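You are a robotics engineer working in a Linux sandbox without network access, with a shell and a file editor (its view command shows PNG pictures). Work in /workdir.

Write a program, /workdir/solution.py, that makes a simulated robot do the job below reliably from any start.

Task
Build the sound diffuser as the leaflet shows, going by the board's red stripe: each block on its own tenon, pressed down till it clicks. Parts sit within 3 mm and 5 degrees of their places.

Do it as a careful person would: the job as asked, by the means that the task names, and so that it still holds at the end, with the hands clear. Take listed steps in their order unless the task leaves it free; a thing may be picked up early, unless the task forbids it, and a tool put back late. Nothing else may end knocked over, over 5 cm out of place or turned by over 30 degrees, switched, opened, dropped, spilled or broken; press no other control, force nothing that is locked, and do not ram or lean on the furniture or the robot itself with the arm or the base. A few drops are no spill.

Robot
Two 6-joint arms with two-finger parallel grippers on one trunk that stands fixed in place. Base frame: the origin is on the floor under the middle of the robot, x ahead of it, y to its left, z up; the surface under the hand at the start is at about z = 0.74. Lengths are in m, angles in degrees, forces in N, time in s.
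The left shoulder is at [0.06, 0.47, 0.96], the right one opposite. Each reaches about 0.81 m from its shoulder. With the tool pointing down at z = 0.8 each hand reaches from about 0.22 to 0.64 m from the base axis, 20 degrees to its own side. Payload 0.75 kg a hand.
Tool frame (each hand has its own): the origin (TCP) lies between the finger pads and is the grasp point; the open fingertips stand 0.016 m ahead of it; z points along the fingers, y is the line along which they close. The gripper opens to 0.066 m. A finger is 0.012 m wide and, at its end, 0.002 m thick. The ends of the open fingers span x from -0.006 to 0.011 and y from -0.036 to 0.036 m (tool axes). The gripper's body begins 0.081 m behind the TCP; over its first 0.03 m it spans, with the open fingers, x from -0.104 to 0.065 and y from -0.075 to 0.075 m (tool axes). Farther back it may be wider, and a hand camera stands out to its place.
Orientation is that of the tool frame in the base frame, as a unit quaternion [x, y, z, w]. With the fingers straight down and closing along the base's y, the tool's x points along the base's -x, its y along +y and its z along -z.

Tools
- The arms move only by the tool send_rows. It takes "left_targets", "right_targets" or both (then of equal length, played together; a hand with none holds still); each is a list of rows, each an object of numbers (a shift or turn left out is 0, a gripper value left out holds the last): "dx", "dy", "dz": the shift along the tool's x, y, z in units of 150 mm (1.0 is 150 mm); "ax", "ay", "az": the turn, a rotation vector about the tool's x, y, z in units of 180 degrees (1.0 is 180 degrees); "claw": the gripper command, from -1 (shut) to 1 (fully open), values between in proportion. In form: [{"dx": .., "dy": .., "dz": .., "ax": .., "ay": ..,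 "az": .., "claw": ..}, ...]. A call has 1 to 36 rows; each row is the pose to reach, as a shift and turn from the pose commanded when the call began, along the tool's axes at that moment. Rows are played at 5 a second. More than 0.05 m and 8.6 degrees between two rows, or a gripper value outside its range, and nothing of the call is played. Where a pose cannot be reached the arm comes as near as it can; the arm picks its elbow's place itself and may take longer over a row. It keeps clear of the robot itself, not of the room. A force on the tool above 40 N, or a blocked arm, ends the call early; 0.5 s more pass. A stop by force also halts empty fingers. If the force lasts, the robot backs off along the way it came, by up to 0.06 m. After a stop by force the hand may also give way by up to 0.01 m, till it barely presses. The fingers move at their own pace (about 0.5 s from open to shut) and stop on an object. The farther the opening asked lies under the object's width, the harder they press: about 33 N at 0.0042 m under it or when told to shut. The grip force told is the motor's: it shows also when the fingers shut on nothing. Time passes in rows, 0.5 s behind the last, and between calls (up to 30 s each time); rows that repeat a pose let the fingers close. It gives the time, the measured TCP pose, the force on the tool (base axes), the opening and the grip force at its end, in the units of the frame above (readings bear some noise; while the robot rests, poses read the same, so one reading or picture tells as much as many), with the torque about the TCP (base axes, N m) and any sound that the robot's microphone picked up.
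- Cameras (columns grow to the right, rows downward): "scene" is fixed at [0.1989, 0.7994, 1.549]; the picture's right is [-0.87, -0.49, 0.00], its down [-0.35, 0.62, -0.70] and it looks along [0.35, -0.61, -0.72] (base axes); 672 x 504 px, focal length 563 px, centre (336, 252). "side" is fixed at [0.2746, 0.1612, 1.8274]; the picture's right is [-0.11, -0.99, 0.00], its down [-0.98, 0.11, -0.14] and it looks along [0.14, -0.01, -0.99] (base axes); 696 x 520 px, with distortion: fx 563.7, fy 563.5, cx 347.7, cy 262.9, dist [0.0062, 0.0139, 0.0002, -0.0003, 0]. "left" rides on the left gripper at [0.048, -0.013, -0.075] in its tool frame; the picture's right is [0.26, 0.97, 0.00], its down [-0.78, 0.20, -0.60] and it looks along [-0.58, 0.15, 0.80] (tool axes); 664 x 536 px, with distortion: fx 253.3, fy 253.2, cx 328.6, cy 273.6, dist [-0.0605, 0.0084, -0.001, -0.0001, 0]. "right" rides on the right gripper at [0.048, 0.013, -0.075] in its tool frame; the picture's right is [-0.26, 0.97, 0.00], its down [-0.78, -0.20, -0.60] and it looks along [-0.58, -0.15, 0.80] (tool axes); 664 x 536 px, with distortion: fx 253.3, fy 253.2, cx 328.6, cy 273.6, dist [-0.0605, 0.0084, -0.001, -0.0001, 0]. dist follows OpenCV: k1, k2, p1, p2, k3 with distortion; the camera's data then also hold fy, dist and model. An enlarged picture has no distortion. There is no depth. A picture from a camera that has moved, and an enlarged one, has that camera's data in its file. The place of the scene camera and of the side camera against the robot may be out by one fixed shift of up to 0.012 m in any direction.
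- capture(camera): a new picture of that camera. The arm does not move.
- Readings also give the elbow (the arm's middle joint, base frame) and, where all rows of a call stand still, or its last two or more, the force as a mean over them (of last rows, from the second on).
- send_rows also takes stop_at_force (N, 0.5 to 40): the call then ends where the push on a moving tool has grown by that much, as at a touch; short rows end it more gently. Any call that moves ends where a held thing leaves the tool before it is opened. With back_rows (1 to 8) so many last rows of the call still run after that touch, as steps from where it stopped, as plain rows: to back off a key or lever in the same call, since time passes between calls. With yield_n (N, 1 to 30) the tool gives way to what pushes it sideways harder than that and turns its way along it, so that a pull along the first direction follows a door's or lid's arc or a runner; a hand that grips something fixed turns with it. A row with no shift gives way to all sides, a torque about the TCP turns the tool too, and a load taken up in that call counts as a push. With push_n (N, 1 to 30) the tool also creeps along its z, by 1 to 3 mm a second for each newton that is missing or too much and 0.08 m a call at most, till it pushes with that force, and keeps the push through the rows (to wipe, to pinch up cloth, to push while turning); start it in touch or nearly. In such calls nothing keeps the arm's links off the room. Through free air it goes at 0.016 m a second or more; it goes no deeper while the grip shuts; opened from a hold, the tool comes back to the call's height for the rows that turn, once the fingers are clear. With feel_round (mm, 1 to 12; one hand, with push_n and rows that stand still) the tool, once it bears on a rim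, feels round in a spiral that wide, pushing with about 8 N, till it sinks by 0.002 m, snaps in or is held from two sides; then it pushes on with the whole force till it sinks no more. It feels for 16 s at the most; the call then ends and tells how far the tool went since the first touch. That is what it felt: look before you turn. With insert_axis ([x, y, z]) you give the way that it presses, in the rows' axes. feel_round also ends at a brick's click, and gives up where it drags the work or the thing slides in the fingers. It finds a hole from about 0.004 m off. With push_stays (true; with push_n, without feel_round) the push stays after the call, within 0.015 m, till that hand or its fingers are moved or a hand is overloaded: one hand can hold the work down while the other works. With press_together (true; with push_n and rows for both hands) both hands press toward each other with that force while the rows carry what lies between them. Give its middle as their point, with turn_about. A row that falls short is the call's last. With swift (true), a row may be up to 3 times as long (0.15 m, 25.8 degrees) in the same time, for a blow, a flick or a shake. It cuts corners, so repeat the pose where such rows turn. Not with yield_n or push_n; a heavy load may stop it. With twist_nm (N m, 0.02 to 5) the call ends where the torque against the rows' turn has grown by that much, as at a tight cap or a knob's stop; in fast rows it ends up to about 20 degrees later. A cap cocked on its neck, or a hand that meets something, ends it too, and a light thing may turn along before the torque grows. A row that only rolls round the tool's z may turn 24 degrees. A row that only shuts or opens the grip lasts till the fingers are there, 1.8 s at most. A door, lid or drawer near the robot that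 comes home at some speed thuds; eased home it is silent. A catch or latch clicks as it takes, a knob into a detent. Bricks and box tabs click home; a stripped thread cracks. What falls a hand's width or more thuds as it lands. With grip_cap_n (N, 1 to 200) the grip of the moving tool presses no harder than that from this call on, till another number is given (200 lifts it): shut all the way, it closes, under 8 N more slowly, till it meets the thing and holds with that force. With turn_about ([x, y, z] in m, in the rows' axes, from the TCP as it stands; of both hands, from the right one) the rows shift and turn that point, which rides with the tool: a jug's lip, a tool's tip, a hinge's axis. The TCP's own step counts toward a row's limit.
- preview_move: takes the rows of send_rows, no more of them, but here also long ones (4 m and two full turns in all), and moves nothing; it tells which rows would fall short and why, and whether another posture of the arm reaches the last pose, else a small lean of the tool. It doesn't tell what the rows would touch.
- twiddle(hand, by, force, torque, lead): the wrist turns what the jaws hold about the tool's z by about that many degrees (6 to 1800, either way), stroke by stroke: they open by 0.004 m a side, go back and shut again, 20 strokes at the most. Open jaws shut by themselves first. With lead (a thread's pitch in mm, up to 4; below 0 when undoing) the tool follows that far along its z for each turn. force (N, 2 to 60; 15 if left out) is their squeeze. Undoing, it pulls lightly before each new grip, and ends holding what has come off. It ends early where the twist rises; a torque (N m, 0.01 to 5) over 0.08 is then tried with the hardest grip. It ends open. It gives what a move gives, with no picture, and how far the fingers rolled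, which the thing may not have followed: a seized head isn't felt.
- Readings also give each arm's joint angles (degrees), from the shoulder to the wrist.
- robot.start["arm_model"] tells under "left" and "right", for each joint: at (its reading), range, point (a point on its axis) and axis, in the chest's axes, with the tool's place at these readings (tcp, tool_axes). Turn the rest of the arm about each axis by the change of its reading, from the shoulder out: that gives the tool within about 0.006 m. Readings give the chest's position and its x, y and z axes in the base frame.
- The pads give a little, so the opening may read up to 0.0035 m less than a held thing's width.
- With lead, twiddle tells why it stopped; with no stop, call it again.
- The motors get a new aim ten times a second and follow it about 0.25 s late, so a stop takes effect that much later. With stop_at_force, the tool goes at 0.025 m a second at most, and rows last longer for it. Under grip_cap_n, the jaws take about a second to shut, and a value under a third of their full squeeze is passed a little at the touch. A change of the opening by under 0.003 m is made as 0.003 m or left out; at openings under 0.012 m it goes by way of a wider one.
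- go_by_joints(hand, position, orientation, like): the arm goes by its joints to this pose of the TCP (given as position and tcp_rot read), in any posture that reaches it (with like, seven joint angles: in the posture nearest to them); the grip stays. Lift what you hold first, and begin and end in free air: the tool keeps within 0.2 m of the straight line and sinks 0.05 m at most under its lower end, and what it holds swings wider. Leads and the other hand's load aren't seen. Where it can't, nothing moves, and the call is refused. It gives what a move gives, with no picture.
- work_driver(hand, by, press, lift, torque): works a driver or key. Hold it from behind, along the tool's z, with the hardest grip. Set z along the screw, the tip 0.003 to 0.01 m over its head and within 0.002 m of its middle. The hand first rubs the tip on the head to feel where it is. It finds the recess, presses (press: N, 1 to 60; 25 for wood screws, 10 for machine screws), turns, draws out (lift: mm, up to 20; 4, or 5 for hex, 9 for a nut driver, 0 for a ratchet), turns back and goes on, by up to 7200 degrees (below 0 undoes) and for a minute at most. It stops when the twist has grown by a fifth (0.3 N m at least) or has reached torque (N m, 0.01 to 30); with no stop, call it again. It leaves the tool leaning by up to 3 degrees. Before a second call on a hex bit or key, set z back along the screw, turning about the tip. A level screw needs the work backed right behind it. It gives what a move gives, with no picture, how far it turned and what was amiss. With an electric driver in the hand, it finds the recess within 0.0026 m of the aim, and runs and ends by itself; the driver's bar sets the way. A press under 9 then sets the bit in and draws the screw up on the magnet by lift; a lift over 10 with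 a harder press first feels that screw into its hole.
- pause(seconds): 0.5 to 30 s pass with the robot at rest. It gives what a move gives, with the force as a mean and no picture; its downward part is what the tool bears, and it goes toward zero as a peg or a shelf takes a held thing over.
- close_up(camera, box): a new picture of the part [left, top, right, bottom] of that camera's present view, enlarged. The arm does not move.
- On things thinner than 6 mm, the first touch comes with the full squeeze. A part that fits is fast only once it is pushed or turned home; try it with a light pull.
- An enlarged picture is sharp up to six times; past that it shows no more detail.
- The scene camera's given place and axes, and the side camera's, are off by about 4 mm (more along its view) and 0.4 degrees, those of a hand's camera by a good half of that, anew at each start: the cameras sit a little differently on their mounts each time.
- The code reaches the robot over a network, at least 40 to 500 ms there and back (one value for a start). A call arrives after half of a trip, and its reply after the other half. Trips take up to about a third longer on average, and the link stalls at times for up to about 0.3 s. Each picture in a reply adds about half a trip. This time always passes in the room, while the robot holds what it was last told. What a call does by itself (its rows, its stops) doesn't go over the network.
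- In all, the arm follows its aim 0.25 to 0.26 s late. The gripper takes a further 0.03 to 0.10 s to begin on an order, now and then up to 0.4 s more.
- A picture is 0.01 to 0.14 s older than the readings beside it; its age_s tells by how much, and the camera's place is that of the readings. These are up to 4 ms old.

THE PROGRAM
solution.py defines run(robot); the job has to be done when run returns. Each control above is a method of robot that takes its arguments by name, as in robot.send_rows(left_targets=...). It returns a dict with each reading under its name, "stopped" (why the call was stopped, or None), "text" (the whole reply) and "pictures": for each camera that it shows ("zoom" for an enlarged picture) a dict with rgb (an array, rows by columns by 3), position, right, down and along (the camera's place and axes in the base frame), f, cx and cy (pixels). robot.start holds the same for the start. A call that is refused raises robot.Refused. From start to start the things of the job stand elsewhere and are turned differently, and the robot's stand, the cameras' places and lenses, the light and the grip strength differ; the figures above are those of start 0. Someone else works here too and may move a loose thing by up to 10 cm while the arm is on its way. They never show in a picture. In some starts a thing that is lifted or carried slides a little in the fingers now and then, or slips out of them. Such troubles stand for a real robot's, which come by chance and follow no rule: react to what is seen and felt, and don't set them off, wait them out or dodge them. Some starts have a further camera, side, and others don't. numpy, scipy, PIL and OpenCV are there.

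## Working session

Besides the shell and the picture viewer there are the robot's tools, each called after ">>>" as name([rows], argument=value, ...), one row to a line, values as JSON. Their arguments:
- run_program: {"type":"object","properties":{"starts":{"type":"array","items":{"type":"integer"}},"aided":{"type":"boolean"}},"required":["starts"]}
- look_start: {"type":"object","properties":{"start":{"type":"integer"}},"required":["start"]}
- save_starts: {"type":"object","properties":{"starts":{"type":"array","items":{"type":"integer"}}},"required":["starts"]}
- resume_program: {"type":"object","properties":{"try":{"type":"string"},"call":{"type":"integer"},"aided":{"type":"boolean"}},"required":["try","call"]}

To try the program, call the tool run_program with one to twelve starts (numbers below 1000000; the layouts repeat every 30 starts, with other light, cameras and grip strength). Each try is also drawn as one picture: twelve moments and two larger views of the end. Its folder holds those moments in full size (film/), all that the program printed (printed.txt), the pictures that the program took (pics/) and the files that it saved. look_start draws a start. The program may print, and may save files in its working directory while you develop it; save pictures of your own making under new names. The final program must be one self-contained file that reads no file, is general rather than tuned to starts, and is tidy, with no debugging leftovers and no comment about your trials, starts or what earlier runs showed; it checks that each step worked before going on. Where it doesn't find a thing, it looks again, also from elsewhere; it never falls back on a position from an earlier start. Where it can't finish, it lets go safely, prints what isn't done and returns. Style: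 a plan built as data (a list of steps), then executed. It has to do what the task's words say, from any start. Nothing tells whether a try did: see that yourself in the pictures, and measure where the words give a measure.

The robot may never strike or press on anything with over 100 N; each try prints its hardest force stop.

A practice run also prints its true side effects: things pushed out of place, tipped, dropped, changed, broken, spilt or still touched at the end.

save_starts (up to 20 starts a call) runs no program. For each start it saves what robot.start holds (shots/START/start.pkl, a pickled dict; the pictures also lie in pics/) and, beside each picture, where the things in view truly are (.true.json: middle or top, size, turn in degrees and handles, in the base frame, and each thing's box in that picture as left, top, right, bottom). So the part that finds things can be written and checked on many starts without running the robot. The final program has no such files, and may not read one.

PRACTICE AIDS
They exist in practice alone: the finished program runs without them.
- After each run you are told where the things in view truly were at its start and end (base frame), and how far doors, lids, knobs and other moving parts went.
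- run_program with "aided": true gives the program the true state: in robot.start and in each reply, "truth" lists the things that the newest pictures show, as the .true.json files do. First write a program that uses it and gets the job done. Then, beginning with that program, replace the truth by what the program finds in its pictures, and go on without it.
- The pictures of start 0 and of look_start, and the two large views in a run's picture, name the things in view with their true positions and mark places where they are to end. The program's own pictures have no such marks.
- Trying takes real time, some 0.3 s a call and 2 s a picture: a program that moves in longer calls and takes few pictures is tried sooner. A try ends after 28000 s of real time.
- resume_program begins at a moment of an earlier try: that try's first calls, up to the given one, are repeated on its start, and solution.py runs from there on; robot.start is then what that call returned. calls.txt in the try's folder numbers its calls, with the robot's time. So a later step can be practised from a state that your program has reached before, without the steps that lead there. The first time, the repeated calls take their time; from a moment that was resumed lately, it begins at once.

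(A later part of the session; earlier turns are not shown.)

```bash
cd /workdir && cat src/70_bench.py src/62_strays.py
```

```text
# ---------------------------------------------------------------- looking and moving about

LOOKOUTS = [np.array([x, y, TABLE + 30 * MM]) for y in (0.58, 0.33, 0.08, -0.17) for x in (0.30, 0.47, 0.62)]


def upper_hull(values):
    """The indices at which a string drawn tight over the values touches them."""
    hull = []
    for i, value in enumerate(values):
        while len(hull) > 1 and (values[hull[-1]] - values[hull[-2]]) * (i - hull[-2]) <= (value - values[hull[-2]]) * (hull[-1] - hull[-2]) + 1e-9:
            hull.pop()
        hull.append(i)
    return hull


class Bench:
    """What the robot knows of the table, with the looks and moves that all steps share."""

    def __init__(self, robot):
        self.robot = robot
        self.arms = {side: Arm(robot, side) for side in ("left", "right")}
        self.calibrated, self.parked = [], []
        self.ground, self.blocks = Ground(), []
        self.pattern = self.board = None

    def boxes(self, *but):
        """All known things but these blocks, cells or the whole board."""
        boxes = [block.box() for block in self.blocks if block not in but]
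        if self.board and self.board not in but:
            boxes += [self.board.slab(), *(self.board.part(cell) for cell in self.board.pattern if cell not in but)]
        return boxes

    def relief(self, *but):
        return Relief(self.ground.heights, self.boxes(*but))

    def travel(self, arm, goal):
        """Takes the hand to the goal, over whatever stands on the way."""
        for other in self.arms.values():
            if other is not arm:
                self.park(other)
        if arm in self.parked:
            self.parked.remove(arm)
        self.cross(arm, goal)

    def cross(self, arm, goal):
        way = np.array([arm.pose, *(arm.links.pose(q + arm.offsets) for q in arm.route([goal], 10 * MM))])
        points = apply_each(way, hand_points(arm.width, arm.held))
        rise = np.maximum(self.relief().rise(points, 17.5 * MM).max(1) + 20 * MM, 0)
        if rise[0] > 8 * MM:
            arm.move(raised(way[0], rise[0]), stride=25 * MM)
        arm.move(*(raised(way[i], rise[i]) for i in upper_hull(rise)[1:]))
        if rise[-1] > 3 * MM:
            arm.move(goal, stride=20 * MM)

    def park(self, arm):
        if arm not in self.parked:
            self.cross(arm, tool_down(arm.links.shoulder + (0.24, 0, 0.04), 0))
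            self.parked.append(arm)

    def above(self, arm, M, least, margin=10 * MM):
        """The pose raised by at least so much, and as far as the hand needs to be clear of everything."""
        rise = self.relief().rise(apply(M, hand_points(arm.opening, arm.held)), margin).max()
        return raised(M, max(least, rise + 10 * MM))

    def look(self, arm):
        picture = self.robot.capture(camera=arm.side)["pictures"][arm.side]
        arm.sharpen(camera_pose(picture) @ inv(arm.mount_as_told), 0.15 * DEG)
        fingers = [apply(arm.pose, finger_corners(arm.width, sign)) for sign in (-1, 1)]
        view = View(picture, arm.pose @ arm.mount, fingers, arm.table_tones)
        arm.table_tones.append(view.table)
        return view

    def look_at(self, arm, point, distance, turn=0.0, least_lean=0.0):
        """A picture of the point from the arm's camera, or None where the arm cannot get one."""
        M = arm.outlook(point, distance, turn, least_lean)
        if M is None:
            return None
        if arm.opening < FULL_OPENING and not arm.held:
            self.travel(arm, self.above(arm, arm.pose, 0))
            arm.grip(FULL_OPENING)
        self.travel(arm, self.above(arm, M, 0, 17.5 * MM))
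        return self.look(arm)

    def nearest_arms(self, point):
        return sorted(self.calibrated, key=lambda arm: norm(point - arm.links.shoulder))

    def follow_board(self, view, others=(), wide=False):
        """The board as the picture shows it near where it was, or None; wide searches the whole table."""
        others = [*others, *self.boxes(self.board)]
        reach = np.clip(3 * MM * view.f / (view.eye[2] - BOARD_TOP), 3, 6)
        guesses = [search_board(view, self.board)[0]] if wide else []
        guesses += [nudged(self.board.pose, np.r_[x, y, 0, 0, 0, 0] * 4 * MM) for x in (0, -1, 1) for y in (0, -1, 1)]
        best = None
        for guess in guesses:
            found = fit_board(view, self.board, guess, spread(4, 2, 0.7, 1.5), others, reach)
            if found.seen > 150 and found.support > (best.support if best else 0.45):
                best = found
            if best and best.support > 0.7:
                break
        if best:
            self.board.pose = level(best.pose, BOARD_TOP)
        return best

    def note_blocks(self, view, centre, radius):
        """Brings the list of loose blocks, and the map of the table, up to date from a picture."""
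        doubted = []
        for block in sorted(self.blocks, key=lambda block: norm(block.at - view.eye)):
            others = self.boxes(block, *doubted)
            if norm((block.at - centre)[:2]) < radius and plain_to_see(view, block, others):
                seen = refit(view, block, others, self.ground)
                block.merit = (block.merit + seen.merit) / 2
                if seen.merit > 0.4:
                    block.pose = seen.pose
                else:
                    doubted.append(block)
        for new in find_blocks(view, centre, radius, self.boxes(*doubted), self.ground):
            rivals = [old for old in doubted if clash(view, old, new)]
            self.blocks = [block for block in self.blocks if block not in rivals] + [new]
            for old in rivals:
                doubted.remove(old)
                R = nearest_turn(new.pose[:3, :3], old.pose[:3, :3])
                if old.kind == new.kind and abs(R[:, 2] @ new.pose[:3, 2]) > 0.9 and norm(old.at - new.at) < 15 * MM:
                    old.pose, old.merit, self.blocks[-1] = frame(R, new.at), new.merit, old
        self.blocks = [block for block in self.blocks if block not in doubted or block.merit > 0.3]
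        for block in self.blocks:
            if block not in doubted and not block.ends_known and norm((block.at - centre)[:2]) < radius:
                settle_ends(view, block, self.boxes(block))
            block.pose = at_rest(block, self.ground.floor_at(block.at))
        self.ground.note(view, self.boxes())

    def survey(self, point, distance=0.3, turn=0.0):
        for arm in self.nearest_arms(point):
            view = self.look_at(arm, point, distance, turn)
            if view:
                return self.note_blocks(view, point, 0.24)

    def missing(self):
        """The kinds of which fewer loose blocks are known than the board still needs."""
        needed = [kind for cell, kind in self.board.pattern.items() if cell not in self.board.filled]
        return [kind for kind in HEIGHTS if sum(block.kind == kind for block in self.blocks) < needed.count(kind)]

    def take_stock(self, near):
        """Looks round, first near the point, till every block that is still needed is accounted for."""
        near = np.array([*np.clip(near[:2], *WORKSPACE), TABLE + 30 * MM])
        points = [near, *sorted(LOOKOUTS, key=lambda point: norm(point - near))]
        for turn, point in itertools.product((0, 90 * DEG), points):
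            self.survey(point, turn=turn)
            if not self.missing():
                return


# ---------------------------------------------------------------- finding a block that has fallen anyhow


def evidence(view, kind, boxes, ground):
    """For each pixel: how much better the kind suits it than the known things do, and how far away those are."""
    pixels = np.dstack(np.meshgrid(*(np.arange(0.0, size, 2) for size in view.clear.shape[::-1])))
    table = view.on_level(pixels, TABLE)

    def likeness(colour):
        return view.likeness("wood" if colour == "cream" else colour)[::2, ::2]

    height, share = looked_up(ground.heights, table), np.ones(table.shape[:2])
    expected = np.select([height < TABLE + MM, height < TRAY_RIM + MM], [likeness("grey"), likeness("wood")], likeness(kind))
    expected = np.maximum(expected, likeness(kind) * ~looked_up(ground.inside, table))
    for box in boxes:
        met = entry(view.eye, table, box, MM * (box.colour == kind))
        expected, share = np.where(met < share, likeness(box.colour), expected), np.minimum(met, share)
    return np.float32(np.dstack([cv2.GaussianBlur(likeness(kind) - expected, (0, 0), 1), share * norm(table - view.eye)]))


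def weigh(views, maps, points, normals=None):
    """The mean evidence at points on a block's faces, counting those that each picture would show."""
    total = 0
    for view, image in zip(views, maps):
        gain, depth = np.moveaxis(sample(image, view.pixels(points) / 2, 0), -1, 0)
        sight = view.eye - points
        distance = norm(sight)
        facing = 1 if normals is None else np.maximum((sight * normals).sum(-1), 0) / distance
        total = total + gain * facing * (distance < depth + 3 * MM)
    return total / len(views)


def find_stray(views, kind, centre, radius, boxes, ground):
    """A block of this kind in any attitude, from pictures taken from several sides, or None.

    Many guesses climb toward what the colours bear out; the best are then drawn onto the edges.
    """
    boxes = [box for box in boxes if norm(box.pose[:3, 3] - centre) < radius + 0.2]
    maps, block, random = [evidence(view, kind, boxes, ground) for view in views], Block(kind, np.eye(4)), np.random.default_rng(0)
    solid = Relief(np.full_like(ground.heights, TABLE - 4 * MM), [Box(box.pose, box.half - 3 * MM) for box in boxes])
    faces, half = list(itertools.product(range(3), (-1, 1))), block.box().half
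    points = np.vstack([face_points(block, axis, sign, 2 * MM, 4) for axis, sign in faces])
    normals = np.repeat([np.eye(3)[axis] * sign * half.min() / half[axis] / 16 for axis, sign in faces], 16, 0)

    def worth(poses):
        placed = apply_each(poses, points)
        shown = weigh(views, maps, placed, normals @ poses[:, :3, :3].transpose(0, 2, 1)).sum(1)
        return shown - 4 * (solid.rise(placed, 0) > 2 * MM).mean(1)

    middles = np.array([*centre[:2], TABLE + 0.1]) + random.uniform(-1, 1, (60000, 3)) * (radius, radius, 0.09)
    middles = middles[solid.rise(middles, 0) < -8 * MM]
    core = CORNERS * 8 * MM
    middles = middles[np.argsort(-weigh(views, maps, middles[:, None] + core).mean(1))[:1200]]
    poses = np.array([frame(R, p) for R, p in zip(Rotation.random(len(middles), random_state=0).as_matrix(), middles)])
    worths = worth(poses)
    for count, stride in ((1200, 10), (600, 8), (300, 6), (150, 4), (100, 3), (60, 2)):
        best = np.argsort(-worths)[:count]
        poses, worths = poses[best], worths[best]
        for _ in range(4 + 1200 // count):
            tried = poses.copy()
            tried[:, :3, 3] += random.normal(0, 0.6 * stride * MM, (len(poses), 3))
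            tried[:, :3, :3] = Rotation.from_rotvec(random.normal(0, 2 * stride * DEG, (len(poses), 3))).as_matrix() @ poses[:, :3, :3]
            gained = worth(tried)
            poses[gained > worths], worths = tried[gained > worths], np.maximum(gained, worths)
    found, tried = [], []
    for pose in poses[np.argsort(-worths)]:
        corners = block.placed(pose).box().corners()
        if len(tried) < 10 and all(norm(corners[:, None] - other).min(1).mean() > 4 * MM for other in tried):
            tried.append(corners)
            for reach, doubt in ((6, 4), (3, 2), (2, 0.7)):
                drawn = fit_to_all(views, BLOCK_EDGES[kind], pose, spread(doubt, doubt, 2 * doubt, 2 * doubt), boxes, reach)
                pose = drawn.pose
            found.append((drawn.support, worth(pose[None])[0], pose))
    return found
```

```bash
cd /workdir && cat src/80_job.py
```

```text
# ---------------------------------------------------------------- the steps of the job

CALIBRATION_VIEWS = [(0.28, 0, 10), (0.24, 75, 0), (0.24, -75, 0), (0.2, 0, 25), (0.3, 135, 0), (0.3, -135, 0), (0.36, 100, 0), (0.36, -100, 0)]
FEELING_ROUND = np.array([(0, 0), (0, 0), (1.5, 0), (-1.5, 0), (0, 1.5), (0, -1.5), (3, 0), (-3, 0)]) * MM  # along the tool's x and y


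class Job(Bench):
    def views_of_table(self, least_lean=0.0):
        """Yields pictures from the scene camera, then from the hands at one lookout after another."""
        yield View(self.robot.capture(camera="scene")["pictures"]["scene"])
        for point in sorted(LOOKOUTS, key=lambda point: norm(point - (0.6, 0.2, TABLE))):
            view = self.look_at(self.arms["left" if point[1] > 0 else "right"], point, 0.33, 0, least_lean)
            if view:
                yield view

    def study_leaflet(self):
        for view in self.views_of_table(15 * DEG):
            self.pattern = read_leaflet(view)
            if self.pattern:
                return
        raise Trouble("the leaflet's view from above cannot be read")

    def find_board(self):
        """Finds the board whose tenons and stripe lie as the leaflet shows."""
        board = self.board or Board(None, self.pattern)
        for view in self.views_of_table():
            pose, score = search_board(view, board)
            if score > 0.42:
                board.pose, self.board = pose, board
                return
        raise Trouble("the board is nowhere to be seen")

    def calibrate_arms(self, *sides):
        """Learns where the arms truly are from their views of the board, and starts the map of the table anew."""
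        sights, misfit = [], np.inf
        self.ground, self.blocks = Ground(), []
        for arm in (self.arms[side] for side in sides):
            own = 0
            for distance, turn, lean in CALIBRATION_VIEWS:
                view = self.look_at(arm, self.board.pose[:3, 3], distance, turn * DEG, lean * DEG) if own < 4 else None
                if view and view.eye[2] - BOARD_TOP > 0.65 * norm(view.eye - self.board.pose[:3, 3]):
                    found = fit_board(view, self.board, search_board(view, self.board)[0], spread(10, 10, 4, 4), reach=5)
                    if found.support > 0.5:
                        own += 1
                        sights.append((arm, arm.q, view.pose, found))
                        self.board.pose, misfit = calibrate(sights, level(found.pose, BOARD_TOP))
            if own < 2 or misfit > 2.5:
                raise Trouble(f"the {arm.side} camera's views of the board do not agree")
        self.calibrated = [self.arms[side] for side in sides]

    def survey_round_board(self):
        x, y, _ = self.board.pose[:3, 3]
        for aside, ahead in ((0.13, x), (0.13, 0.31), (-0.13, 0.31), (-0.13, x - 0.05)):
            self.survey(np.array([ahead, y + aside, TABLE + 30 * MM]))

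    def survey_table(self):
        for point in LOOKOUTS:
            self.survey(point)
        if self.missing():
            self.take_stock(self.board.pose[:3, 3])

    def check_board(self):
        """Looks at the whole board, wherever it has got to."""
        arm = self.arms["left"]
        for turn in (0, 75 * DEG, -75 * DEG):
            view = self.look_at(arm, apply(self.board.pose, (0, 0, 0.03)), 0.3, turn)
            if view and self.follow_board(view, wide=True):
                return self.note_blocks(view, self.board.pose[:3, 3], 0.24)
            self.find_board()
        raise Trouble("the board cannot be made out")

    def draw_board(self):
        """Slides the board, by a tenon or a fitted block, into the left arm's easy reach."""
        arm, board = self.arms["left"], self.board
        for _ in range(3):
            self.check_board()
            shift = plan_drag(board, self.arms, self.relief(board))
            if shift is None:
                return
            cell, hold, opening = self.plan_pull(arm, shift)
            self.travel(arm, self.above(arm, board.pose @ hold, 50 * MM))
            arm.grip(opening)
            for height in (25 * MM, 18 * MM):
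                found = self.follow_board(self.look(arm))
                if not found:
                    raise Trouble("the board is not where it was")
                arm.move(self.above(arm, found.pose @ hold, height, 5 * MM))
            arm.move(found.pose @ hold, stride=10 * MM, free=False)
            arm.grip(0)
            if abs(arm.width - 2 * board.part(cell).half[0]) > 4 * MM:
                raise Trouble("the fingers missed the board")
            gripped = inv(arm.pose) @ board.pose
            try:
                arm.move(frame(p=shift) @ found.pose @ hold, stride=12 * MM, free=False)
            finally:
                board.pose = level(arm.pose @ gripped, BOARD_TOP)
            arm.move(arm.pose, free=False)
            arm.grip(opening)
            arm.move(self.above(arm, arm.pose, 40 * MM))
        self.check_board()

    def plan_pull(self, arm, shift):
        """(cell, tool pose in the board's axes, opening) for pulling the board along the shift."""
        board, options = self.board, []
        for cell in board.pattern:
            part, relief = board.part(cell), self.relief(cell)
            anchor = board.spot(cell, 2 * part.half[2] - (7 if cell in board.filled else -0.5) * MM)
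            ahead, aside = board.pose[:3, :3] @ anchor @ np.array([shift, np.cross(shift, (0, 0, 1))]).T / norm(shift)
            for quarter, lean in itertools.product(QUARTERS, np.arange(0, 31, 10) * DEG):
                R = quarter[:3, :3] @ rot_y(np.pi - lean)
                M = board.pose @ frame(R, anchor - R @ PAD)
                effort = working_effort(arm, M) + working_effort(arm, frame(p=shift) @ M)
                if effort < np.inf:
                    opening, cost = elbow_room(relief, M, 2 * part.half[0])
                    options.append((effort + cost + 40 * abs(aside) - 20 * ahead, cell, inv(board.pose) @ M, opening))
        if not options or min(option[0] for option in options) == np.inf:
            raise Trouble("there is nothing on the board that the hand can pull it by")
        return min(options, key=lambda option: option[0])[1:]

    def pick(self, block, grasp):
        """Takes the block up. Returns False, with nothing touched, if the grasp no longer suits how things lie."""
        arm, planned = grasp.arm, block.pose
        self.travel(arm, self.above(arm, grasp.tool_at(planned), 70 * MM))
        arm.grip(FULL_OPENING)
        view = self.look(arm)
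        self.note_blocks(view, block.at, 0.15)
        for height in (28 * MM, None):
            seen = refit(view, block, self.boxes(block), self.ground)
            if block not in self.blocks or seen.merit < 0.3:
                self.blocks = [other for other in self.blocks if other is not block]
                raise Trouble(f"the {block.kind} block is not where it was")
            block.pose = at_rest(seen, self.ground.floor_at(seen.at))
            opening, _ = elbow_room(self.relief(block), grasp.tool_at(block.pose), grasp.width)
            if not opening or norm(gap(block.pose, planned) / spread(12, 12, 10, 10)) > 1:
                return False
            goal = grasp.tool_at(seen.pose)
            if height:
                arm.move(self.above(arm, goal, height), stride=25 * MM)
                view = self.look(arm)
        arm.grip(opening)
        if norm(gap(goal, arm.pose)[:2]) > (opening - grasp.width) / 4:
            arm.move(self.above(arm, goal, 20 * MM, 0))
        arm.move(goal, stride=12 * MM, free=False)
        if arm.pose[2, 3] - goal[2, 3] > 2.5 * MM:
            arm.move(goal, free=False)
        if arm.pose[2, 3] - goal[2, 3] > 6 * MM:
            raise Trouble(f"the fingers did not get down round the {block.kind} block")
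        middle = apply(inv(arm.pose), seen.at) * (1, 0, 1)
        arm.grip(0)
        if abs(arm.width - SIDE) > 3.5 * MM:
            arm.grip(opening)
            raise Trouble(f"the fingers did not close on the {block.kind} block's flanks")
        self.blocks.remove(block)
        arm.held = Block(block.kind, frame(grasp.hold[:3, :3], middle), block.ends_known, merit=0.0)
        arm.move(self.above(arm, arm.pose, 40 * MM, 5 * MM), stride=15 * MM, free=False)
        return True

    def gauge(self, arm, view):
        """Measures how the block sits in the fingers, and returns its box in the base frame.

        The pose that was measured before is kept unless another one suits the picture clearly better.
        """
        if arm.width < SIDE - 6 * MM:
            raise Trouble(f"the {arm.held.kind} block has slipped out of the fingers")
        held, edges, view = arm.held, BLOCK_EDGES[arm.held.kind], view.between_fingers(arm.mount)
        others = [Box(inv(arm.pose) @ box.pose, box.half) for box in self.boxes() if norm(box.pose[:3, 3] - arm.pose[:3, 3]) < 0.15]
        as_before = fit(view, edges, held.pose, spread(0.3, 0.3, 0.2, 0.2), others, reach=2, faint=0.1).support if held.merit else 0
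        doubt = np.array([3 * MM, 1 * MM, 3 * MM, 0.7 * DEG, 2 * DEG, 0.7 * DEG])
        best = None
        for x, z, turn in itertools.product((0, -4 * MM, 4 * MM), (0, 4 * MM, 8 * MM), (0, -7 * DEG, 7 * DEG)):
            found = fit(view, edges, nudged(held.pose, np.array([x, 0, z, 0, turn, 0])), doubt, others, reach=6, faint=0.1)
            if best is None or found.support > best.support + 0.03:
                best = found
            if max(best.support, as_before) > min(0.8, (held.merit or 1) - 0.1):
                break
        if max(best.support, as_before) < 0.35:
            raise Trouble(f"the {held.kind} block cannot be made out in the fingers")
        if best.support > as_before + 0.1:
            held.pose, held.merit = best.pose, best.support
        return held.placed(arm.pose @ held.pose).box()

    def let_go(self, arm, opening, pose):
        arm.grip(opening)
        block, arm.held = arm.held.placed(pose), None
        return block

    def put_down(self, arm, pose):
        self.travel(arm, raised(pose @ inv(arm.held.pose), 25 * MM))
        self.gauge(arm, self.look(arm))
        goal = pose @ inv(arm.held.pose)
        opening, _ = elbow_room(self.relief(), goal, SIDE)
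        if not opening or arm.links.effort(goal) == np.inf:
            raise Trouble(f"the {arm.held.kind} block has shifted in the fingers")
        arm.move(raised(goal, 10 * MM))
        arm.move(raised(goal, -4 * MM), stride=5 * MM, free=False)
        if arm.pose[2, 3] - goal[2, 3] > 7 * MM:
            raise Trouble(f"the {arm.held.kind} block came down on something")
        self.blocks.append(self.let_go(arm, opening, pose))
        arm.move(self.above(arm, goal, 30 * MM), stride=15 * MM, free=False)

    def peer_at_ends(self, block):
        """Looks at a lying block from the side, for the end that has the socket."""
        for sign, turn in itertools.product((1, -1), (0, 90 * DEG, -90 * DEG)):
            for arm in self.nearest_arms(block.at):
                axis = block.pose[:3, 2] * (1, 1, 0)
                point = block.at + 0.11 * sign * axis * np.sign(axis @ (arm.links.shoulder - block.at))
                M = arm.outlook(point, 0.19, wrap(bearing(axis) + np.pi / 2 - arm.heading(point), np.pi) + turn)
                if M is not None and lean_of(M) < 30 * DEG and block in self.blocks and not block.ends_known:
                    self.travel(arm, self.above(arm, M, 0))
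                    self.note_blocks(self.look(arm), block.at, 0.1)

    def best_grasp(self, blocks, cell):
        """(cost, block, grasp) for taking one of the blocks straight to the cell."""
        arm, options = self.arms["left"], [(np.inf, None, None)]
        for block in (block for block in blocks if block.upright):
            relief = self.relief(block, cell)
            for grasp in grasps_on(block, arm, relief, FITTING_LEAN)[:8]:
                cost = grasp.cost + plan_fitting(arm, grasp.hold, self.board, cell, relief)[0] + 2 * (block.at[0] - 0.6)
                options.append((cost, block, grasp))
        return min(options, key=lambda option: option[0])

    def fetch(self, cell):
        """Ends with a block for the cell held upright in the left hand."""
        kind = self.board.pattern[cell]
        for patience in range(5, 21, 2):
            blocks = [block for block in self.blocks if block.kind == kind]
            if not blocks:
                raise Trouble(f"no {kind} block is in sight")
            cost, block, grasp = self.best_grasp(blocks, cell)
            if cost > patience and self.bring_nearer(blocks):
                continue
            if cost < np.inf:
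                if self.pick(block, grasp):
                    return
            elif not self.make_room(blocks):
                break
        raise Trouble(f"no {kind} block can be brought within reach")

    def bring_nearer(self, blocks):
        """Ferries, turns or stands up one of the blocks, if there is a way to."""
        for block in sorted(blocks, key=lambda block: block.at[0]):
            if not block.ends_known and abs(block.pose[2, 2]) < 0.7:
                self.peer_at_ends(block)
            move = plan_move(block, self.arms, self.relief(block)) if block in self.blocks else None
            if move:
                if self.pick(block, move[0]):
                    self.put_down(move[0].arm, move[1])
                return True
        return False

    def make_room(self, blocks):
        """Takes away a block that stands close to one of these."""
        others = [other for other in self.blocks if other not in blocks]
        pairs = sorted(itertools.product(others, blocks), key=lambda pair: norm(pair[0].at - pair[1].at))
        return any(self.bring_nearer([other]) for other, block in pairs if norm(other.at - block.at) < 0.12)

    def sight_seat(self, arm, cell, quarter):
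        """From one picture: the tool's pose with the block seated, and the nudge that its foot needs to get there."""
        view = self.look(arm)
        found = self.follow_board(view, [self.gauge(arm, view)])
        if not found:
            raise Trouble("the board is not where it was")
        seat = found.pose @ inv(self.board.pose) @ self.board.seat(cell).pose @ quarter
        foot = frame(p=(0, 0, -arm.held.height / 2))
        return seat @ inv(arm.held.pose), gap(seat @ foot, arm.pose @ arm.held.pose @ foot)

    def line_up(self, arm, cell, quarter, height, free):
        """Brings the block's foot to about this height over its seat; returns the tool's pose at the seat."""
        for _ in range(5):
            goal, miss = self.sight_seat(arm, cell, quarter)
            if norm(miss[:2]) < 3 * MM and norm(miss[3:]) < 2 * DEG and -miss[2] < height + 11 * MM:
                return goal
            arm.move(raised(goal, height), stride=10 * MM, free=free)
        raise Trouble("the block cannot be lined up with its tenon")

    def sinks(self, arm, goal, edge):
        """Lowers the block's foot past the edge, helping it down a chamfer, and tells whether it went by."""
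        arm.move(raised(goal, edge - 5 * MM), stride=3 * MM, free=False)
        heights = [np.inf, np.inf, arm.pose[2, 3] - goal[2, 3]]
        while edge - 3.5 * MM < heights[-1] < heights[-3] - 0.4 * MM:
            arm.bear_down(9)
            heights.append(arm.pose[2, 3] - goal[2, 3])
        return heights[-1] < edge - 3.5 * MM

    def pass_edge(self, arm, cell, quarter, edge, free):
        """Takes the block down past an edge of this height, feeling round for the way if it lands on it."""
        trim = np.zeros(3)
        for x, y in FEELING_ROUND:
            goal = self.line_up(arm, cell, quarter, edge + 10 * MM, free)
            target = nudged(goal, np.r_[goal[:2, :2] @ (x, y), np.zeros(4)])
            arm.move(raised(frame(p=trim) @ target, edge + 4 * MM), stride=4 * MM, free=free)
            trim[:2] += 0.4 * gap(target, arm.pose)[:2]
            if self.sinks(arm, frame(p=trim) @ target, edge):
                return goal
            arm.move(raised(goal, edge + 12 * MM), stride=10 * MM, free=False)
        raise Trouble("the block does not go down into its place")

    def seat_block(self, cell):
        """Lowers the held block between its neighbours onto the cell's tenon and lets go."""
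        arm, edges = self.arms["left"], edges_round(self.board, cell)
        _, quarter, opening = plan_fitting(arm, arm.held.pose, self.board, cell, self.relief(cell))
        if quarter is None:
            raise Trouble("the cell is out of reach with this grasp")
        self.travel(arm, raised(self.board.seat(cell).pose @ quarter @ inv(arm.held.pose), edges[0] + 22 * MM))
        arm.clicked = False
        for edge in edges:
            goal = self.pass_edge(arm, cell, quarter, edge, edge == edges[0])
        arm.move(goal, stride=3 * MM, free=False)
        _, miss = self.sight_seat(arm, cell, quarter)
        if -miss[2] > 5.5 * MM or norm(miss[:2]) > 4 * MM:
            raise Trouble("the block has not gone onto its tenon")
        self.let_go(arm, min(opening, SIDE + 16 * MM), goal @ arm.held.pose)
        self.board.filled.add(cell)
        arm.move(raised(goal, 30 * MM), stride=12 * MM, free=False)

    def press_home(self, cell):
        """Presses the seated block straight down with the shut fingertips till it clicks."""
        arm, block = self.arms["left"], self.board.seat(cell)
        top = apply(block.pose, (0, 0, block.height / 2 + MM))
        touch = tool_down(top, bearing(-arm.pose[:3, 0])) @ frame(p=-TIP)
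        if arm.links.effort(raised(touch, 20 * MM)) == np.inf:
            raise Trouble("the cell is too far off to be pressed")
        if norm(gap(touch, arm.pose)[:2]) > 20 * MM:
            self.travel(arm, raised(touch, 25 * MM))
        arm.move(raised(touch, 12 * MM))
        arm.grip(0)
        if arm.width > 5 * MM:
            raise Trouble("the fingers closed on the block instead of over it")
        arm.move(raised(touch, -3 * MM), stride=6 * MM, free=False)
        for force in range(8, 25, 4):
            arm.bear_down(force)
            if arm.clicked or arm.force[2] > 31:
                break
        arm.move(raised(touch, 30 * MM), stride=20 * MM, free=False)
        arm.grip(FULL_OPENING)
        if not arm.clicked:
            raise Trouble("the block did not click")

    def fit_block(self, cell):
        if cell not in self.board.filled:
            self.fetch(cell)
            self.seat_block(cell)
        self.press_home(cell)

    def inspect(self):
        """Checks that each cell shows the top of a block of its colour, at that block's height."""
        unchecked = set(self.board.pattern)
        for turn in (0, 90 * DEG, -90 * DEG):
            view = self.look_at(self.arms["left"], apply(self.board.pose, (0, 0, 0.04)), 0.28, turn)
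            if view and self.follow_board(view, wide=True):
                for cell in list(unchecked):
                    top = top_points(self.board.seat(cell))
                    top = top[view.sees(top) & ~hidden(view.eye, top, self.boxes(cell), -0.5 * MM)]
                    if len(top) > 4 and sample(view.likeness(self.board.pattern[cell]), view.pixels(top)).mean() > 0.35:
                        unchecked.remove(cell)
            if not unchecked:
                return
        raise Trouble(f"the cells {sorted(unchecked)} do not look as the leaflet shows")

    def free_hands(self):
        """Lifts the hands off whatever they touch and puts down what they hold."""
        for arm in (arm for arm in self.arms.values() if arm not in self.parked):
            if arm.held and arm.width < SIDE - 6 * MM:
                arm.held = None
            if not arm.held and arm.opening < arm.width - 5 * MM:
                arm.grip(min(arm.width + 12 * MM, FULL_OPENING))
            arm.move(self.above(arm, arm.pose, 30 * MM), stride=15 * MM, free=False)
            if arm.held:
                self.gauge(arm, self.look(arm))
                block = arm.held.placed(arm.pose @ arm.held.pose)
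                move = plan_move(block, self.arms, self.relief(), Grasp(arm, arm.held.pose))
                if not move:
                    raise Trouble("there is no room to put the block down")
                self.put_down(arm, move[1])

    def recover(self):
        """Frees the hands after a trouble and looks at what has changed."""
        places = [arm.pose[:3, 3] for arm in self.arms.values() if arm not in self.parked]
        self.free_hands()
        if self.calibrated:
            self.check_board()
            if len(self.calibrated) == len(self.arms) and places:
                self.take_stock(places[0])
            if self.board.filled != set(self.board.pattern):
                self.draw_board()

    def rest(self):
        for arm in self.arms.values():
            self.park(arm)


# ---------------------------------------------------------------- the plan

PREPARATION = [
    ("read the leaflet", Job.study_leaflet),
    ("find the board", Job.find_board),
    ("calibrate the left arm", Job.calibrate_arms, "left"),
    ("look round the board", Job.survey_round_board),
    ("draw the board into reach", Job.draw_board),
    ("calibrate both arms", Job.calibrate_arms, "left", "right"),
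    ("find the blocks", Job.survey_table),
]
CLOSING = [("put down what is held", Job.free_hands), ("take the hands clear", Job.rest)]


def assembly(pattern):
    """One step for each block, lowest kind first, as the leaflet orders them."""
    cells = [cell for kind in HEIGHTS for cell in CELLS if pattern.get(cell) == kind]
    steps = [(f"fit the {pattern[c]} block in row {c[0] + 1}, column {c[1] + 1}", Job.fit_block, c) for c in cells]
    return steps + [("check the finished diffuser", Job.inspect)]


def execute(job, plan, attempts=6):
    """Carries out the steps in order and returns those that are not done."""
    for index, (name, step, *arguments) in enumerate(plan):
        for attempt in range(attempts):
            try:
                if attempt:
                    job.recover()
                step(job, *arguments)
                break
            except (Trouble, job.robot.Refused) as trouble:
                print(f"{name}: {trouble}")
        else:
            return plan[index:]
    return []


def run(robot):
    job = Job(robot)
    undone = execute(job, PREPARATION) or execute(job, assembly(job.pattern))
    undone += execute(job, CLOSING)
    print("Not done: " + "; ".join(step[0] for step in undone) if undone else "All blocks are fitted and have clicked.")
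```

```bash
cd /workdir && cat src/65_planning.py src/60_ground.py
```

```text
# ---------------------------------------------------------------- planning grasps

PAD = np.array([3, 0, 8]) * MM  # the middle of the finger pads, in tool axes
TIP = np.array([4, 0, 16]) * MM  # the middle of the shut fingertips
QUARTERS = np.array([frame(rot_z(k * np.pi / 2)) for k in range(4)])
FITTING_LEAN = 21 * DEG  # the most that the tool leans while it fits a block
EASY_REACH = 0.49  # from the left shoulder, for fitting
SIGHTING_REACH = 0.76  # from the right shoulder, for seeing the board well
CRAMPED = 9  # the cost of room from which a grasp is no longer planned


@dataclass
class Grasp:
    arm: Arm
    hold: np.ndarray  # the block's pose in tool axes once the fingers are shut
    skew: float = 0.0  # how far the shutting fingers turn the block about the vertical
    cost: float = 0.0

    @property
    def width(self):
        return SIDE * (np.cos(self.skew) + abs(np.sin(self.skew)))

    def tool_at(self, pose):
        return nudged(pose, np.r_[np.zeros(5), self.skew]) @ inv(self.hold)

    def slant(self, face):
        """The cost of the tool's lean when the block is put down on this face."""
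        lean = np.arccos(np.clip(self.hold[2, :3] @ face, -1, 1))
        return (lean / (25 * DEG)) ** 2 + 10 * ramp(lean, 45 * DEG, 60 * DEG) if lean < 62 * DEG else np.inf


def lean_of(M):
    return np.arccos(np.clip(-M[..., 2, 2], -1, 1))


def working_effort(arm, M, headroom=70 * MM):
    """The effort of working at a pose, which the hand comes down to from above."""
    return np.maximum(arm.links.effort(M), 0.5 * arm.links.effort(raised(M, headroom))) + (lean_of(M) / (25 * DEG)) ** 2


def crowding(relief, body):
    """The cost of bringing these points of the hand's body so near to things."""
    return CRAMPED * ramp(relief.rise(body, 15 * MM).max(-1), -24 * MM, -5 * MM) ** 2


def rough_costs(arm, poses, relief, headroom=70 * MM):
    """For each in a stack of tool poses, the effort and roughly the crowding."""
    costs = working_effort(arm, poses, headroom)
    costs[costs < np.inf] += 2 * crowding(relief, apply_each(poses[costs < np.inf], BODY_SKETCH))
    return costs


def elbow_room(relief, M, width):
    """The opening, and the cost of the room that is left round the hand, for a thing of this width at the pose."""
    body = apply(M, BODY_POINTS)
    if relief.rise(body, 7.5 * MM).max() < 0:
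        for play, margin, dip, cost in ((15, 12.5, 0, 0), (11, 10, 1, 0.3), (8, 7.5, 1, 0.8), (6, 5, 1, 2), (5, 2.5, 1, 4), (4, 0, 1, 8), (3, 0, 4, CRAMPED)):
            opening = min(width + 2 * play * MM, FULL_OPENING)
            if relief.rise(apply(M, finger_points(opening)), margin * MM).max() < dip * MM:
                return opening, cost + crowding(relief, body)
    return None, np.inf


def holds_on(block, leans, shallower=0.0):
    """The block's poses in tool axes for grasps from above on two opposite flanks."""
    holds, half = [], block.box().half
    for y in (*np.eye(3)[:2], *-np.eye(3)[:2]):
        x = np.cross(block.pose[2, :3], y)
        if norm(x) < 0.8:
            continue
        R = np.stack([x / norm(x), y, np.cross(x / norm(x), y)], 1)
        top = 1 / np.max(abs(R[:, 2]) / half)
        on_end = abs(R[2, 2]) > 0.7
        anchor = -R[:, 2] * (top - min((7 if on_end else 12) * MM, 2 * top - 19 * MM) + shallower)
        for along, lean in itertools.product([0] if on_end else [0, half[2] - 12 * MM], leans):
            S = R @ rot_y(-lean)
            holds.append(inv(frame(S, anchor + (0, 0, along) - S @ PAD)))
    return np.array(holds).reshape(-1, 4, 4)


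def grasps_on(block, arm, relief, most_lean, face=None):
    """The grasps that the arm can reach and has room for, the best first; face is the one to put it down on."""
    leans = np.arange(-60, 61, 5) * DEG
    if abs(block.pose[2, 2]) > 0.95:
        manners = [(skew * DEG, 0, 0.5 * bool(skew) + (skew / 20) ** 2) for skew in range(-30, 31, 10)]
    else:
        manners = [(0, 0, 0), (0, 5 * MM, 1.5)]
    grasps = []
    for skew, shallower, cost in manners:
        holds = holds_on(block, leans[abs(leans) < most_lean], shallower)
        poses = nudged(block.pose, np.r_[np.zeros(5), skew]) @ np.linalg.inv(holds)
        grasps += [Grasp(arm, hold, skew, cost + effort) for hold, effort in zip(holds, working_effort(arm, poses)) if effort < np.inf]
    roomy = []
    for grasp in sorted(grasps, key=lambda grasp: grasp.cost):
        cost = elbow_room(relief, grasp.tool_at(block.pose), grasp.width)[1] if face is None or grasp.slant(face) < np.inf else np.inf
        if cost < CRAMPED:
            grasp.cost += cost
            roomy.append(grasp)
        if len(roomy) == 40:
            break
    return sorted(roomy, key=lambda grasp: grasp.cost)


def edges_round(board, cell):
    """The heights of all that a block's foot might land on as it comes down on the cell, the highest first."""
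    around = {c: HEIGHTS[board.pattern[c]] for c in board.filled if np.abs(np.subtract(c, cell)).max() == 1}
    beside = [height for c, height in around.items() if c[0] == cell[0] or c[1] == cell[1]]
    return sorted({TENON_HEIGHT, max(around.values(), default=TENON_HEIGHT), *beside}, reverse=True)


def plan_fitting(arm, hold, board, cell, relief):
    """(cost, quarter turn, opening to let go with) for setting a block that is held like this on the cell.

    It favours poses in which the camera sees the block's flank, and much of the board beside it.
    """
    seat, eye = board.seat(cell), arm.mount[:3, 3]
    flank = abs(apply(inv(hold), eye)[:2]).max() - SIDE / 2
    blindness = (seat.height / (50 * MM) * max(25 * MM - flank, 0) / (8 * MM)) ** 2
    poses = seat.pose @ QUARTERS @ inv(hold)
    marks = np.array([part.pose[:3, 3] for part in board.parts()])
    options = [(np.inf, None, None)]
    for M, quarter, effort in zip(poses, QUARTERS, working_effort(arm, poses, edges_round(board, cell)[0] + 25 * MM)):
        if effort < np.inf:
            x, y, z = (apply(inv(raised(M, 20 * MM)), marks) - eye).T
            aside = abs(y + eye[1]) > SIDE
            landmarks = np.sum((x < z * np.tan(10 * DEG)) & (x > -z * np.tan(np.where(aside, 25, 10) * DEG)))
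            opening, cost = elbow_room(relief, M, SIDE)
            options.append((effort + 0.3 * cost + blindness + 4 / (1 + landmarks), quarter, opening))
    return min(options, key=lambda option: option[0])


def free_spots(relief, margin):
    """Points on the bare table with nothing within the margin."""
    spots = level_grid(TABLE, 20 * MM).reshape(-1, 3)
    return spots[relief.rise(spots, margin) < MM]


def next_grasp_costs(block, poses, arms, relief):
    """For a block put down in each of the poses, the cost of the grasp that would come next."""
    sample_block = block.placed(poses[0])
    if sample_block.upright:
        holds, arms = holds_on(sample_block, np.arange(0, FITTING_LEAN, 5 * DEG)), [arms["left"]]
    else:
        holds, arms = holds_on(sample_block, np.array([-40, 40]) * DEG), arms.values()
        holds = holds[holds[:, 2, 2] < 0]
    tools = poses[:, None] @ np.linalg.inv(holds)
    return np.min([rough_costs(arm, tools, relief).min(1) for arm in arms], axis=0)


def put_downs(block, grasps, face, arms, relief):
    """Yields (grasp, pose) for putting the block on the bare table on this face, the best first."""
    grasps = sorted((grasp for grasp in grasps if grasp.slant(face) < np.inf), key=lambda grasp: grasp.cost + grasp.slant(face))[:12]
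    if not grasps:
        return
    across = np.roll(abs(face), 1)
    flat, rise = np.array([across, np.cross(-face, across), -face]), abs(face) @ block.box().half
    size = norm(block.box().half * (1 - abs(face)))
    for margin in (size + 40 * MM, size + 25 * MM, size + 10 * MM):
        spots = free_spots(relief, margin)
        yaws = np.arange(0, 360, 15) * DEG
        poses = np.array([frame(rot_z(yaw) @ flat, spot + (0, 0, rise)) for spot in spots[:: 1 + len(spots) // 300] for yaw in yaws])
        if len(poses) == 0:
            continue
        onward = next_grasp_costs(block, poses, arms, relief) + 5 * norm(poses[:, :3, 3] - block.at)
        poses, onward = poses[onward < 20], onward[onward < 20]
        costs = np.array([grasp.cost + rough_costs(grasp.arm, poses @ inv(grasp.hold), relief, 40 * MM) + onward for grasp in grasps])
        for index in np.argsort(costs, axis=None)[:600]:
            i, j = np.unravel_index(index, costs.shape)
            if costs[i, j] < np.inf and elbow_room(relief, poses[j] @ inv(grasps[i].hold), SIDE)[1] < 3:
                yield grasps[i], poses[j]


SOCKET_DOWN = [np.array([0.0, 0, -1])]
FLANK_DOWN = [*np.eye(3)[:2], *-np.eye(3)[:2]]


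def plan_move(block, arms, relief, held=None, faces=SOCKET_DOWN + FLANK_DOWN):
    """(grasp, pose) that brings the block nearer to standing upright where the left arm can take it, or None.

    held is the grasp to keep, if the block is in a hand already.
    """
    for face in sorted(faces, key=lambda face: (face[2], block.pose[2, :3] @ face)):
        if face[2] and not (block.ends_known or block.upright):
            continue
        grasps = [held] if held else [grasp for arm in arms.values() for grasp in grasps_on(block, arm, relief, 61 * DEG, face)]
        for grasp, pose in itertools.islice(put_downs(block, grasps, face, arms, relief), 0, 60, 6):
            there = block.placed(pose)
            if there.upright and grasps_on(there, arms["left"], relief, FITTING_LEAN):
                return grasp, pose
            if not there.upright and plan_move(Block(block.kind, pose, True), arms, relief, faces=SOCKET_DOWN):
                return grasp, pose
    return None


def plan_drag(board, arms, relief):
    """The shift along the table that brings the board within the left arm's easy reach and the right one's sight."""
    outline = np.array([(-1, -1, -1), (1, -1, -1), (1, 1, -1), (-1, 1, -1)]) * board.slab().half
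    outline = apply(board.slab().pose, np.linspace(outline, np.roll(outline, -1, 0), 12).reshape(-1, 3)) + (0, 0, 3 * MM)
    cells = apply(board.pose, [board.spot(cell) for cell in board.pattern if cell not in board.filled])
    shifts = level_grid(0, 10 * MM, np.array([[-0.3, -0.2], [0.1, 0.2]])).reshape(-1, 3)
    swept = outline + shifts[:, None, None] * np.linspace(0, 1, 13)[:, None, None]
    rubbing = np.clip(relief.rise(swept, 0) / (10 * MM), 0, 3).sum(2)
    crowding = (relief.rise(swept[:, -1], 12.5 * MM) > 0).sum(1)
    stretch = norm((cells + shifts[:, None] - arms["left"].links.shoulder)[..., :2]).max(1) - EASY_REACH
    distance = norm((board.pose[:3, 3] + shifts - arms["right"].links.shoulder)[:, :2]) - SIGHTING_REACH
    excess = np.maximum([stretch / (10 * MM), distance / (15 * MM) * (not board.filled)], 0)
    costs = (excess**2).sum(0) + 3 * np.maximum(rubbing - rubbing[:, :1], 0).sum(1) + 4 * crowding + 3 * norm(shifts)
    gain = costs[np.argmin(norm(shifts))] - costs.min()
    return shifts[np.argmin(costs)] if gain > (25 if board.filled else 4) else None


# ---------------------------------------------------------------- what stands in the way

AREA = np.array([[0.0, -0.7], [0.9, 1.0]])
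GRAIN = 2.5 * MM
CLUTTER_TOP = TABLE + 0.1
FRINGE_TOP = TABLE + 0.07  # round clutter, whose pale parts may pass for table


def disc(radius):
    size = 2 * int(round(radius / GRAIN)) + 1
    return cv2.getStructuringElement(cv2.MORPH_ELLIPSE, (size, size))


def paint(image, box, value):
    corners = (box.corners()[:, :2] - AREA[0]) / GRAIN
    cv2.fillConvexPoly(image, cv2.convexHull(np.round(corners[:, ::-1] * 8).astype(np.int32)), float(value), shift=3)


def looked_up(image, points):
    places = np.clip(np.round((points[..., :2] - AREA[0]) / GRAIN).astype(int), 0, np.subtract(image.shape, 1))
    return image[places[..., 0], places[..., 1]]


class Ground:
    """The table as the pictures so far show it: bare, covered by a tray, or by something unknown."""

    def __init__(self):
        self.grid = level_grid(TABLE, GRAIN, AREA)
        self.inside = np.all((self.grid[..., :2] > WORKSPACE[0]) & (self.grid[..., :2] < WORKSPACE[1]), axis=2)
        self.votes = np.zeros((3, *self.inside.shape), np.float32)  # all, for bare table, for wood
        self.heights = np.full(self.inside.shape, CLUTTER_TOP, np.float32)

    def note(self, view, boxes):
        """Takes in a picture; boxes are the known things, which hide the table behind them."""
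        clear = view.clear.copy()
        for box in boxes:
            view.cover(clear, Box(box.pose, box.half + 4 * MM).corners(), 0, 3)
        pixels, sight = view.pixels(self.grid), view.eye - self.grid
        weight = sample(clear, pixels, 0) * ramp(sight[..., 2] / norm(sight), 0.45, 0.9) * self.inside
        self.votes *= 1 - 0.6 * weight
        self.votes += weight * np.array([weight * 0 + 1, *(sample(view.likeness(name), pixels) for name in ("table", "wood"))])
        self.judge(boxes)

    def judge(self, boxes):
        seen = self.votes[0] > 0.05
        bare, wood = seen & (self.votes[1:] > 0.5 * self.votes[0])
        wood = cv2.morphologyEx(wood.astype(np.uint8), cv2.MORPH_OPEN, disc(3 * MM))
        trays, known = np.zeros_like(wood), np.zeros_like(wood)
        for outline in cv2.findContours(wood, cv2.RETR_EXTERNAL, cv2.CHAIN_APPROX_SIMPLE)[0]:
            if cv2.contourArea(outline) * GRAIN**2 > 0.08**2:
                cv2.fillConvexPoly(trays, cv2.convexHull(outline), 1)
        for box in boxes:
            paint(known, box, 1)
        explained = (trays | cv2.dilate(known, disc(40 * MM))) > 0
        unknown = cv2.morphologyEx((~bare & ~explained).astype(np.uint8), cv2.MORPH_OPEN, disc(22 * MM))
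        clutter = cv2.morphologyEx(unknown & seen, cv2.MORPH_OPEN, disc(22 * MM))
        unknown |= cv2.dilate(clutter, disc(25 * MM)) & ~explained
        fringe = cv2.dilate(clutter, np.ones_like(disc(80 * MM))) & ~explained
        floors = cv2.erode(trays, disc(15 * MM))
        zones = [(unknown > 0) | ~self.inside, fringe > 0, floors > 0, trays > 0]
        self.heights = np.select(zones, [CLUTTER_TOP, FRINGE_TOP, TRAY_FLOOR, TRAY_RIM], TABLE).astype(np.float32)

    def floor_at(self, point):
        return TRAY_FLOOR if TABLE + MM < looked_up(self.heights, point) < TRAY_RIM + MM else TABLE


class Relief:
    """The height of everything on the table, for keeping the hands clear of it."""

    def __init__(self, floor, boxes):
        heights = floor.copy()
        for box in sorted(boxes, key=lambda box: box.corners()[:, 2].max()):
            paint(heights, box, box.corners()[:, 2].max())
        self.widened = {0: np.maximum(heights, floor)}

    def rise(self, points, margin):
        """How far each point must go up to clear everything that is within the margin sideways."""
        if margin not in self.widened:
            self.widened[margin] = cv2.dilate(self.widened[0], disc(margin))
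        return looked_up(self.widened[margin], points) - points[..., 2]
```

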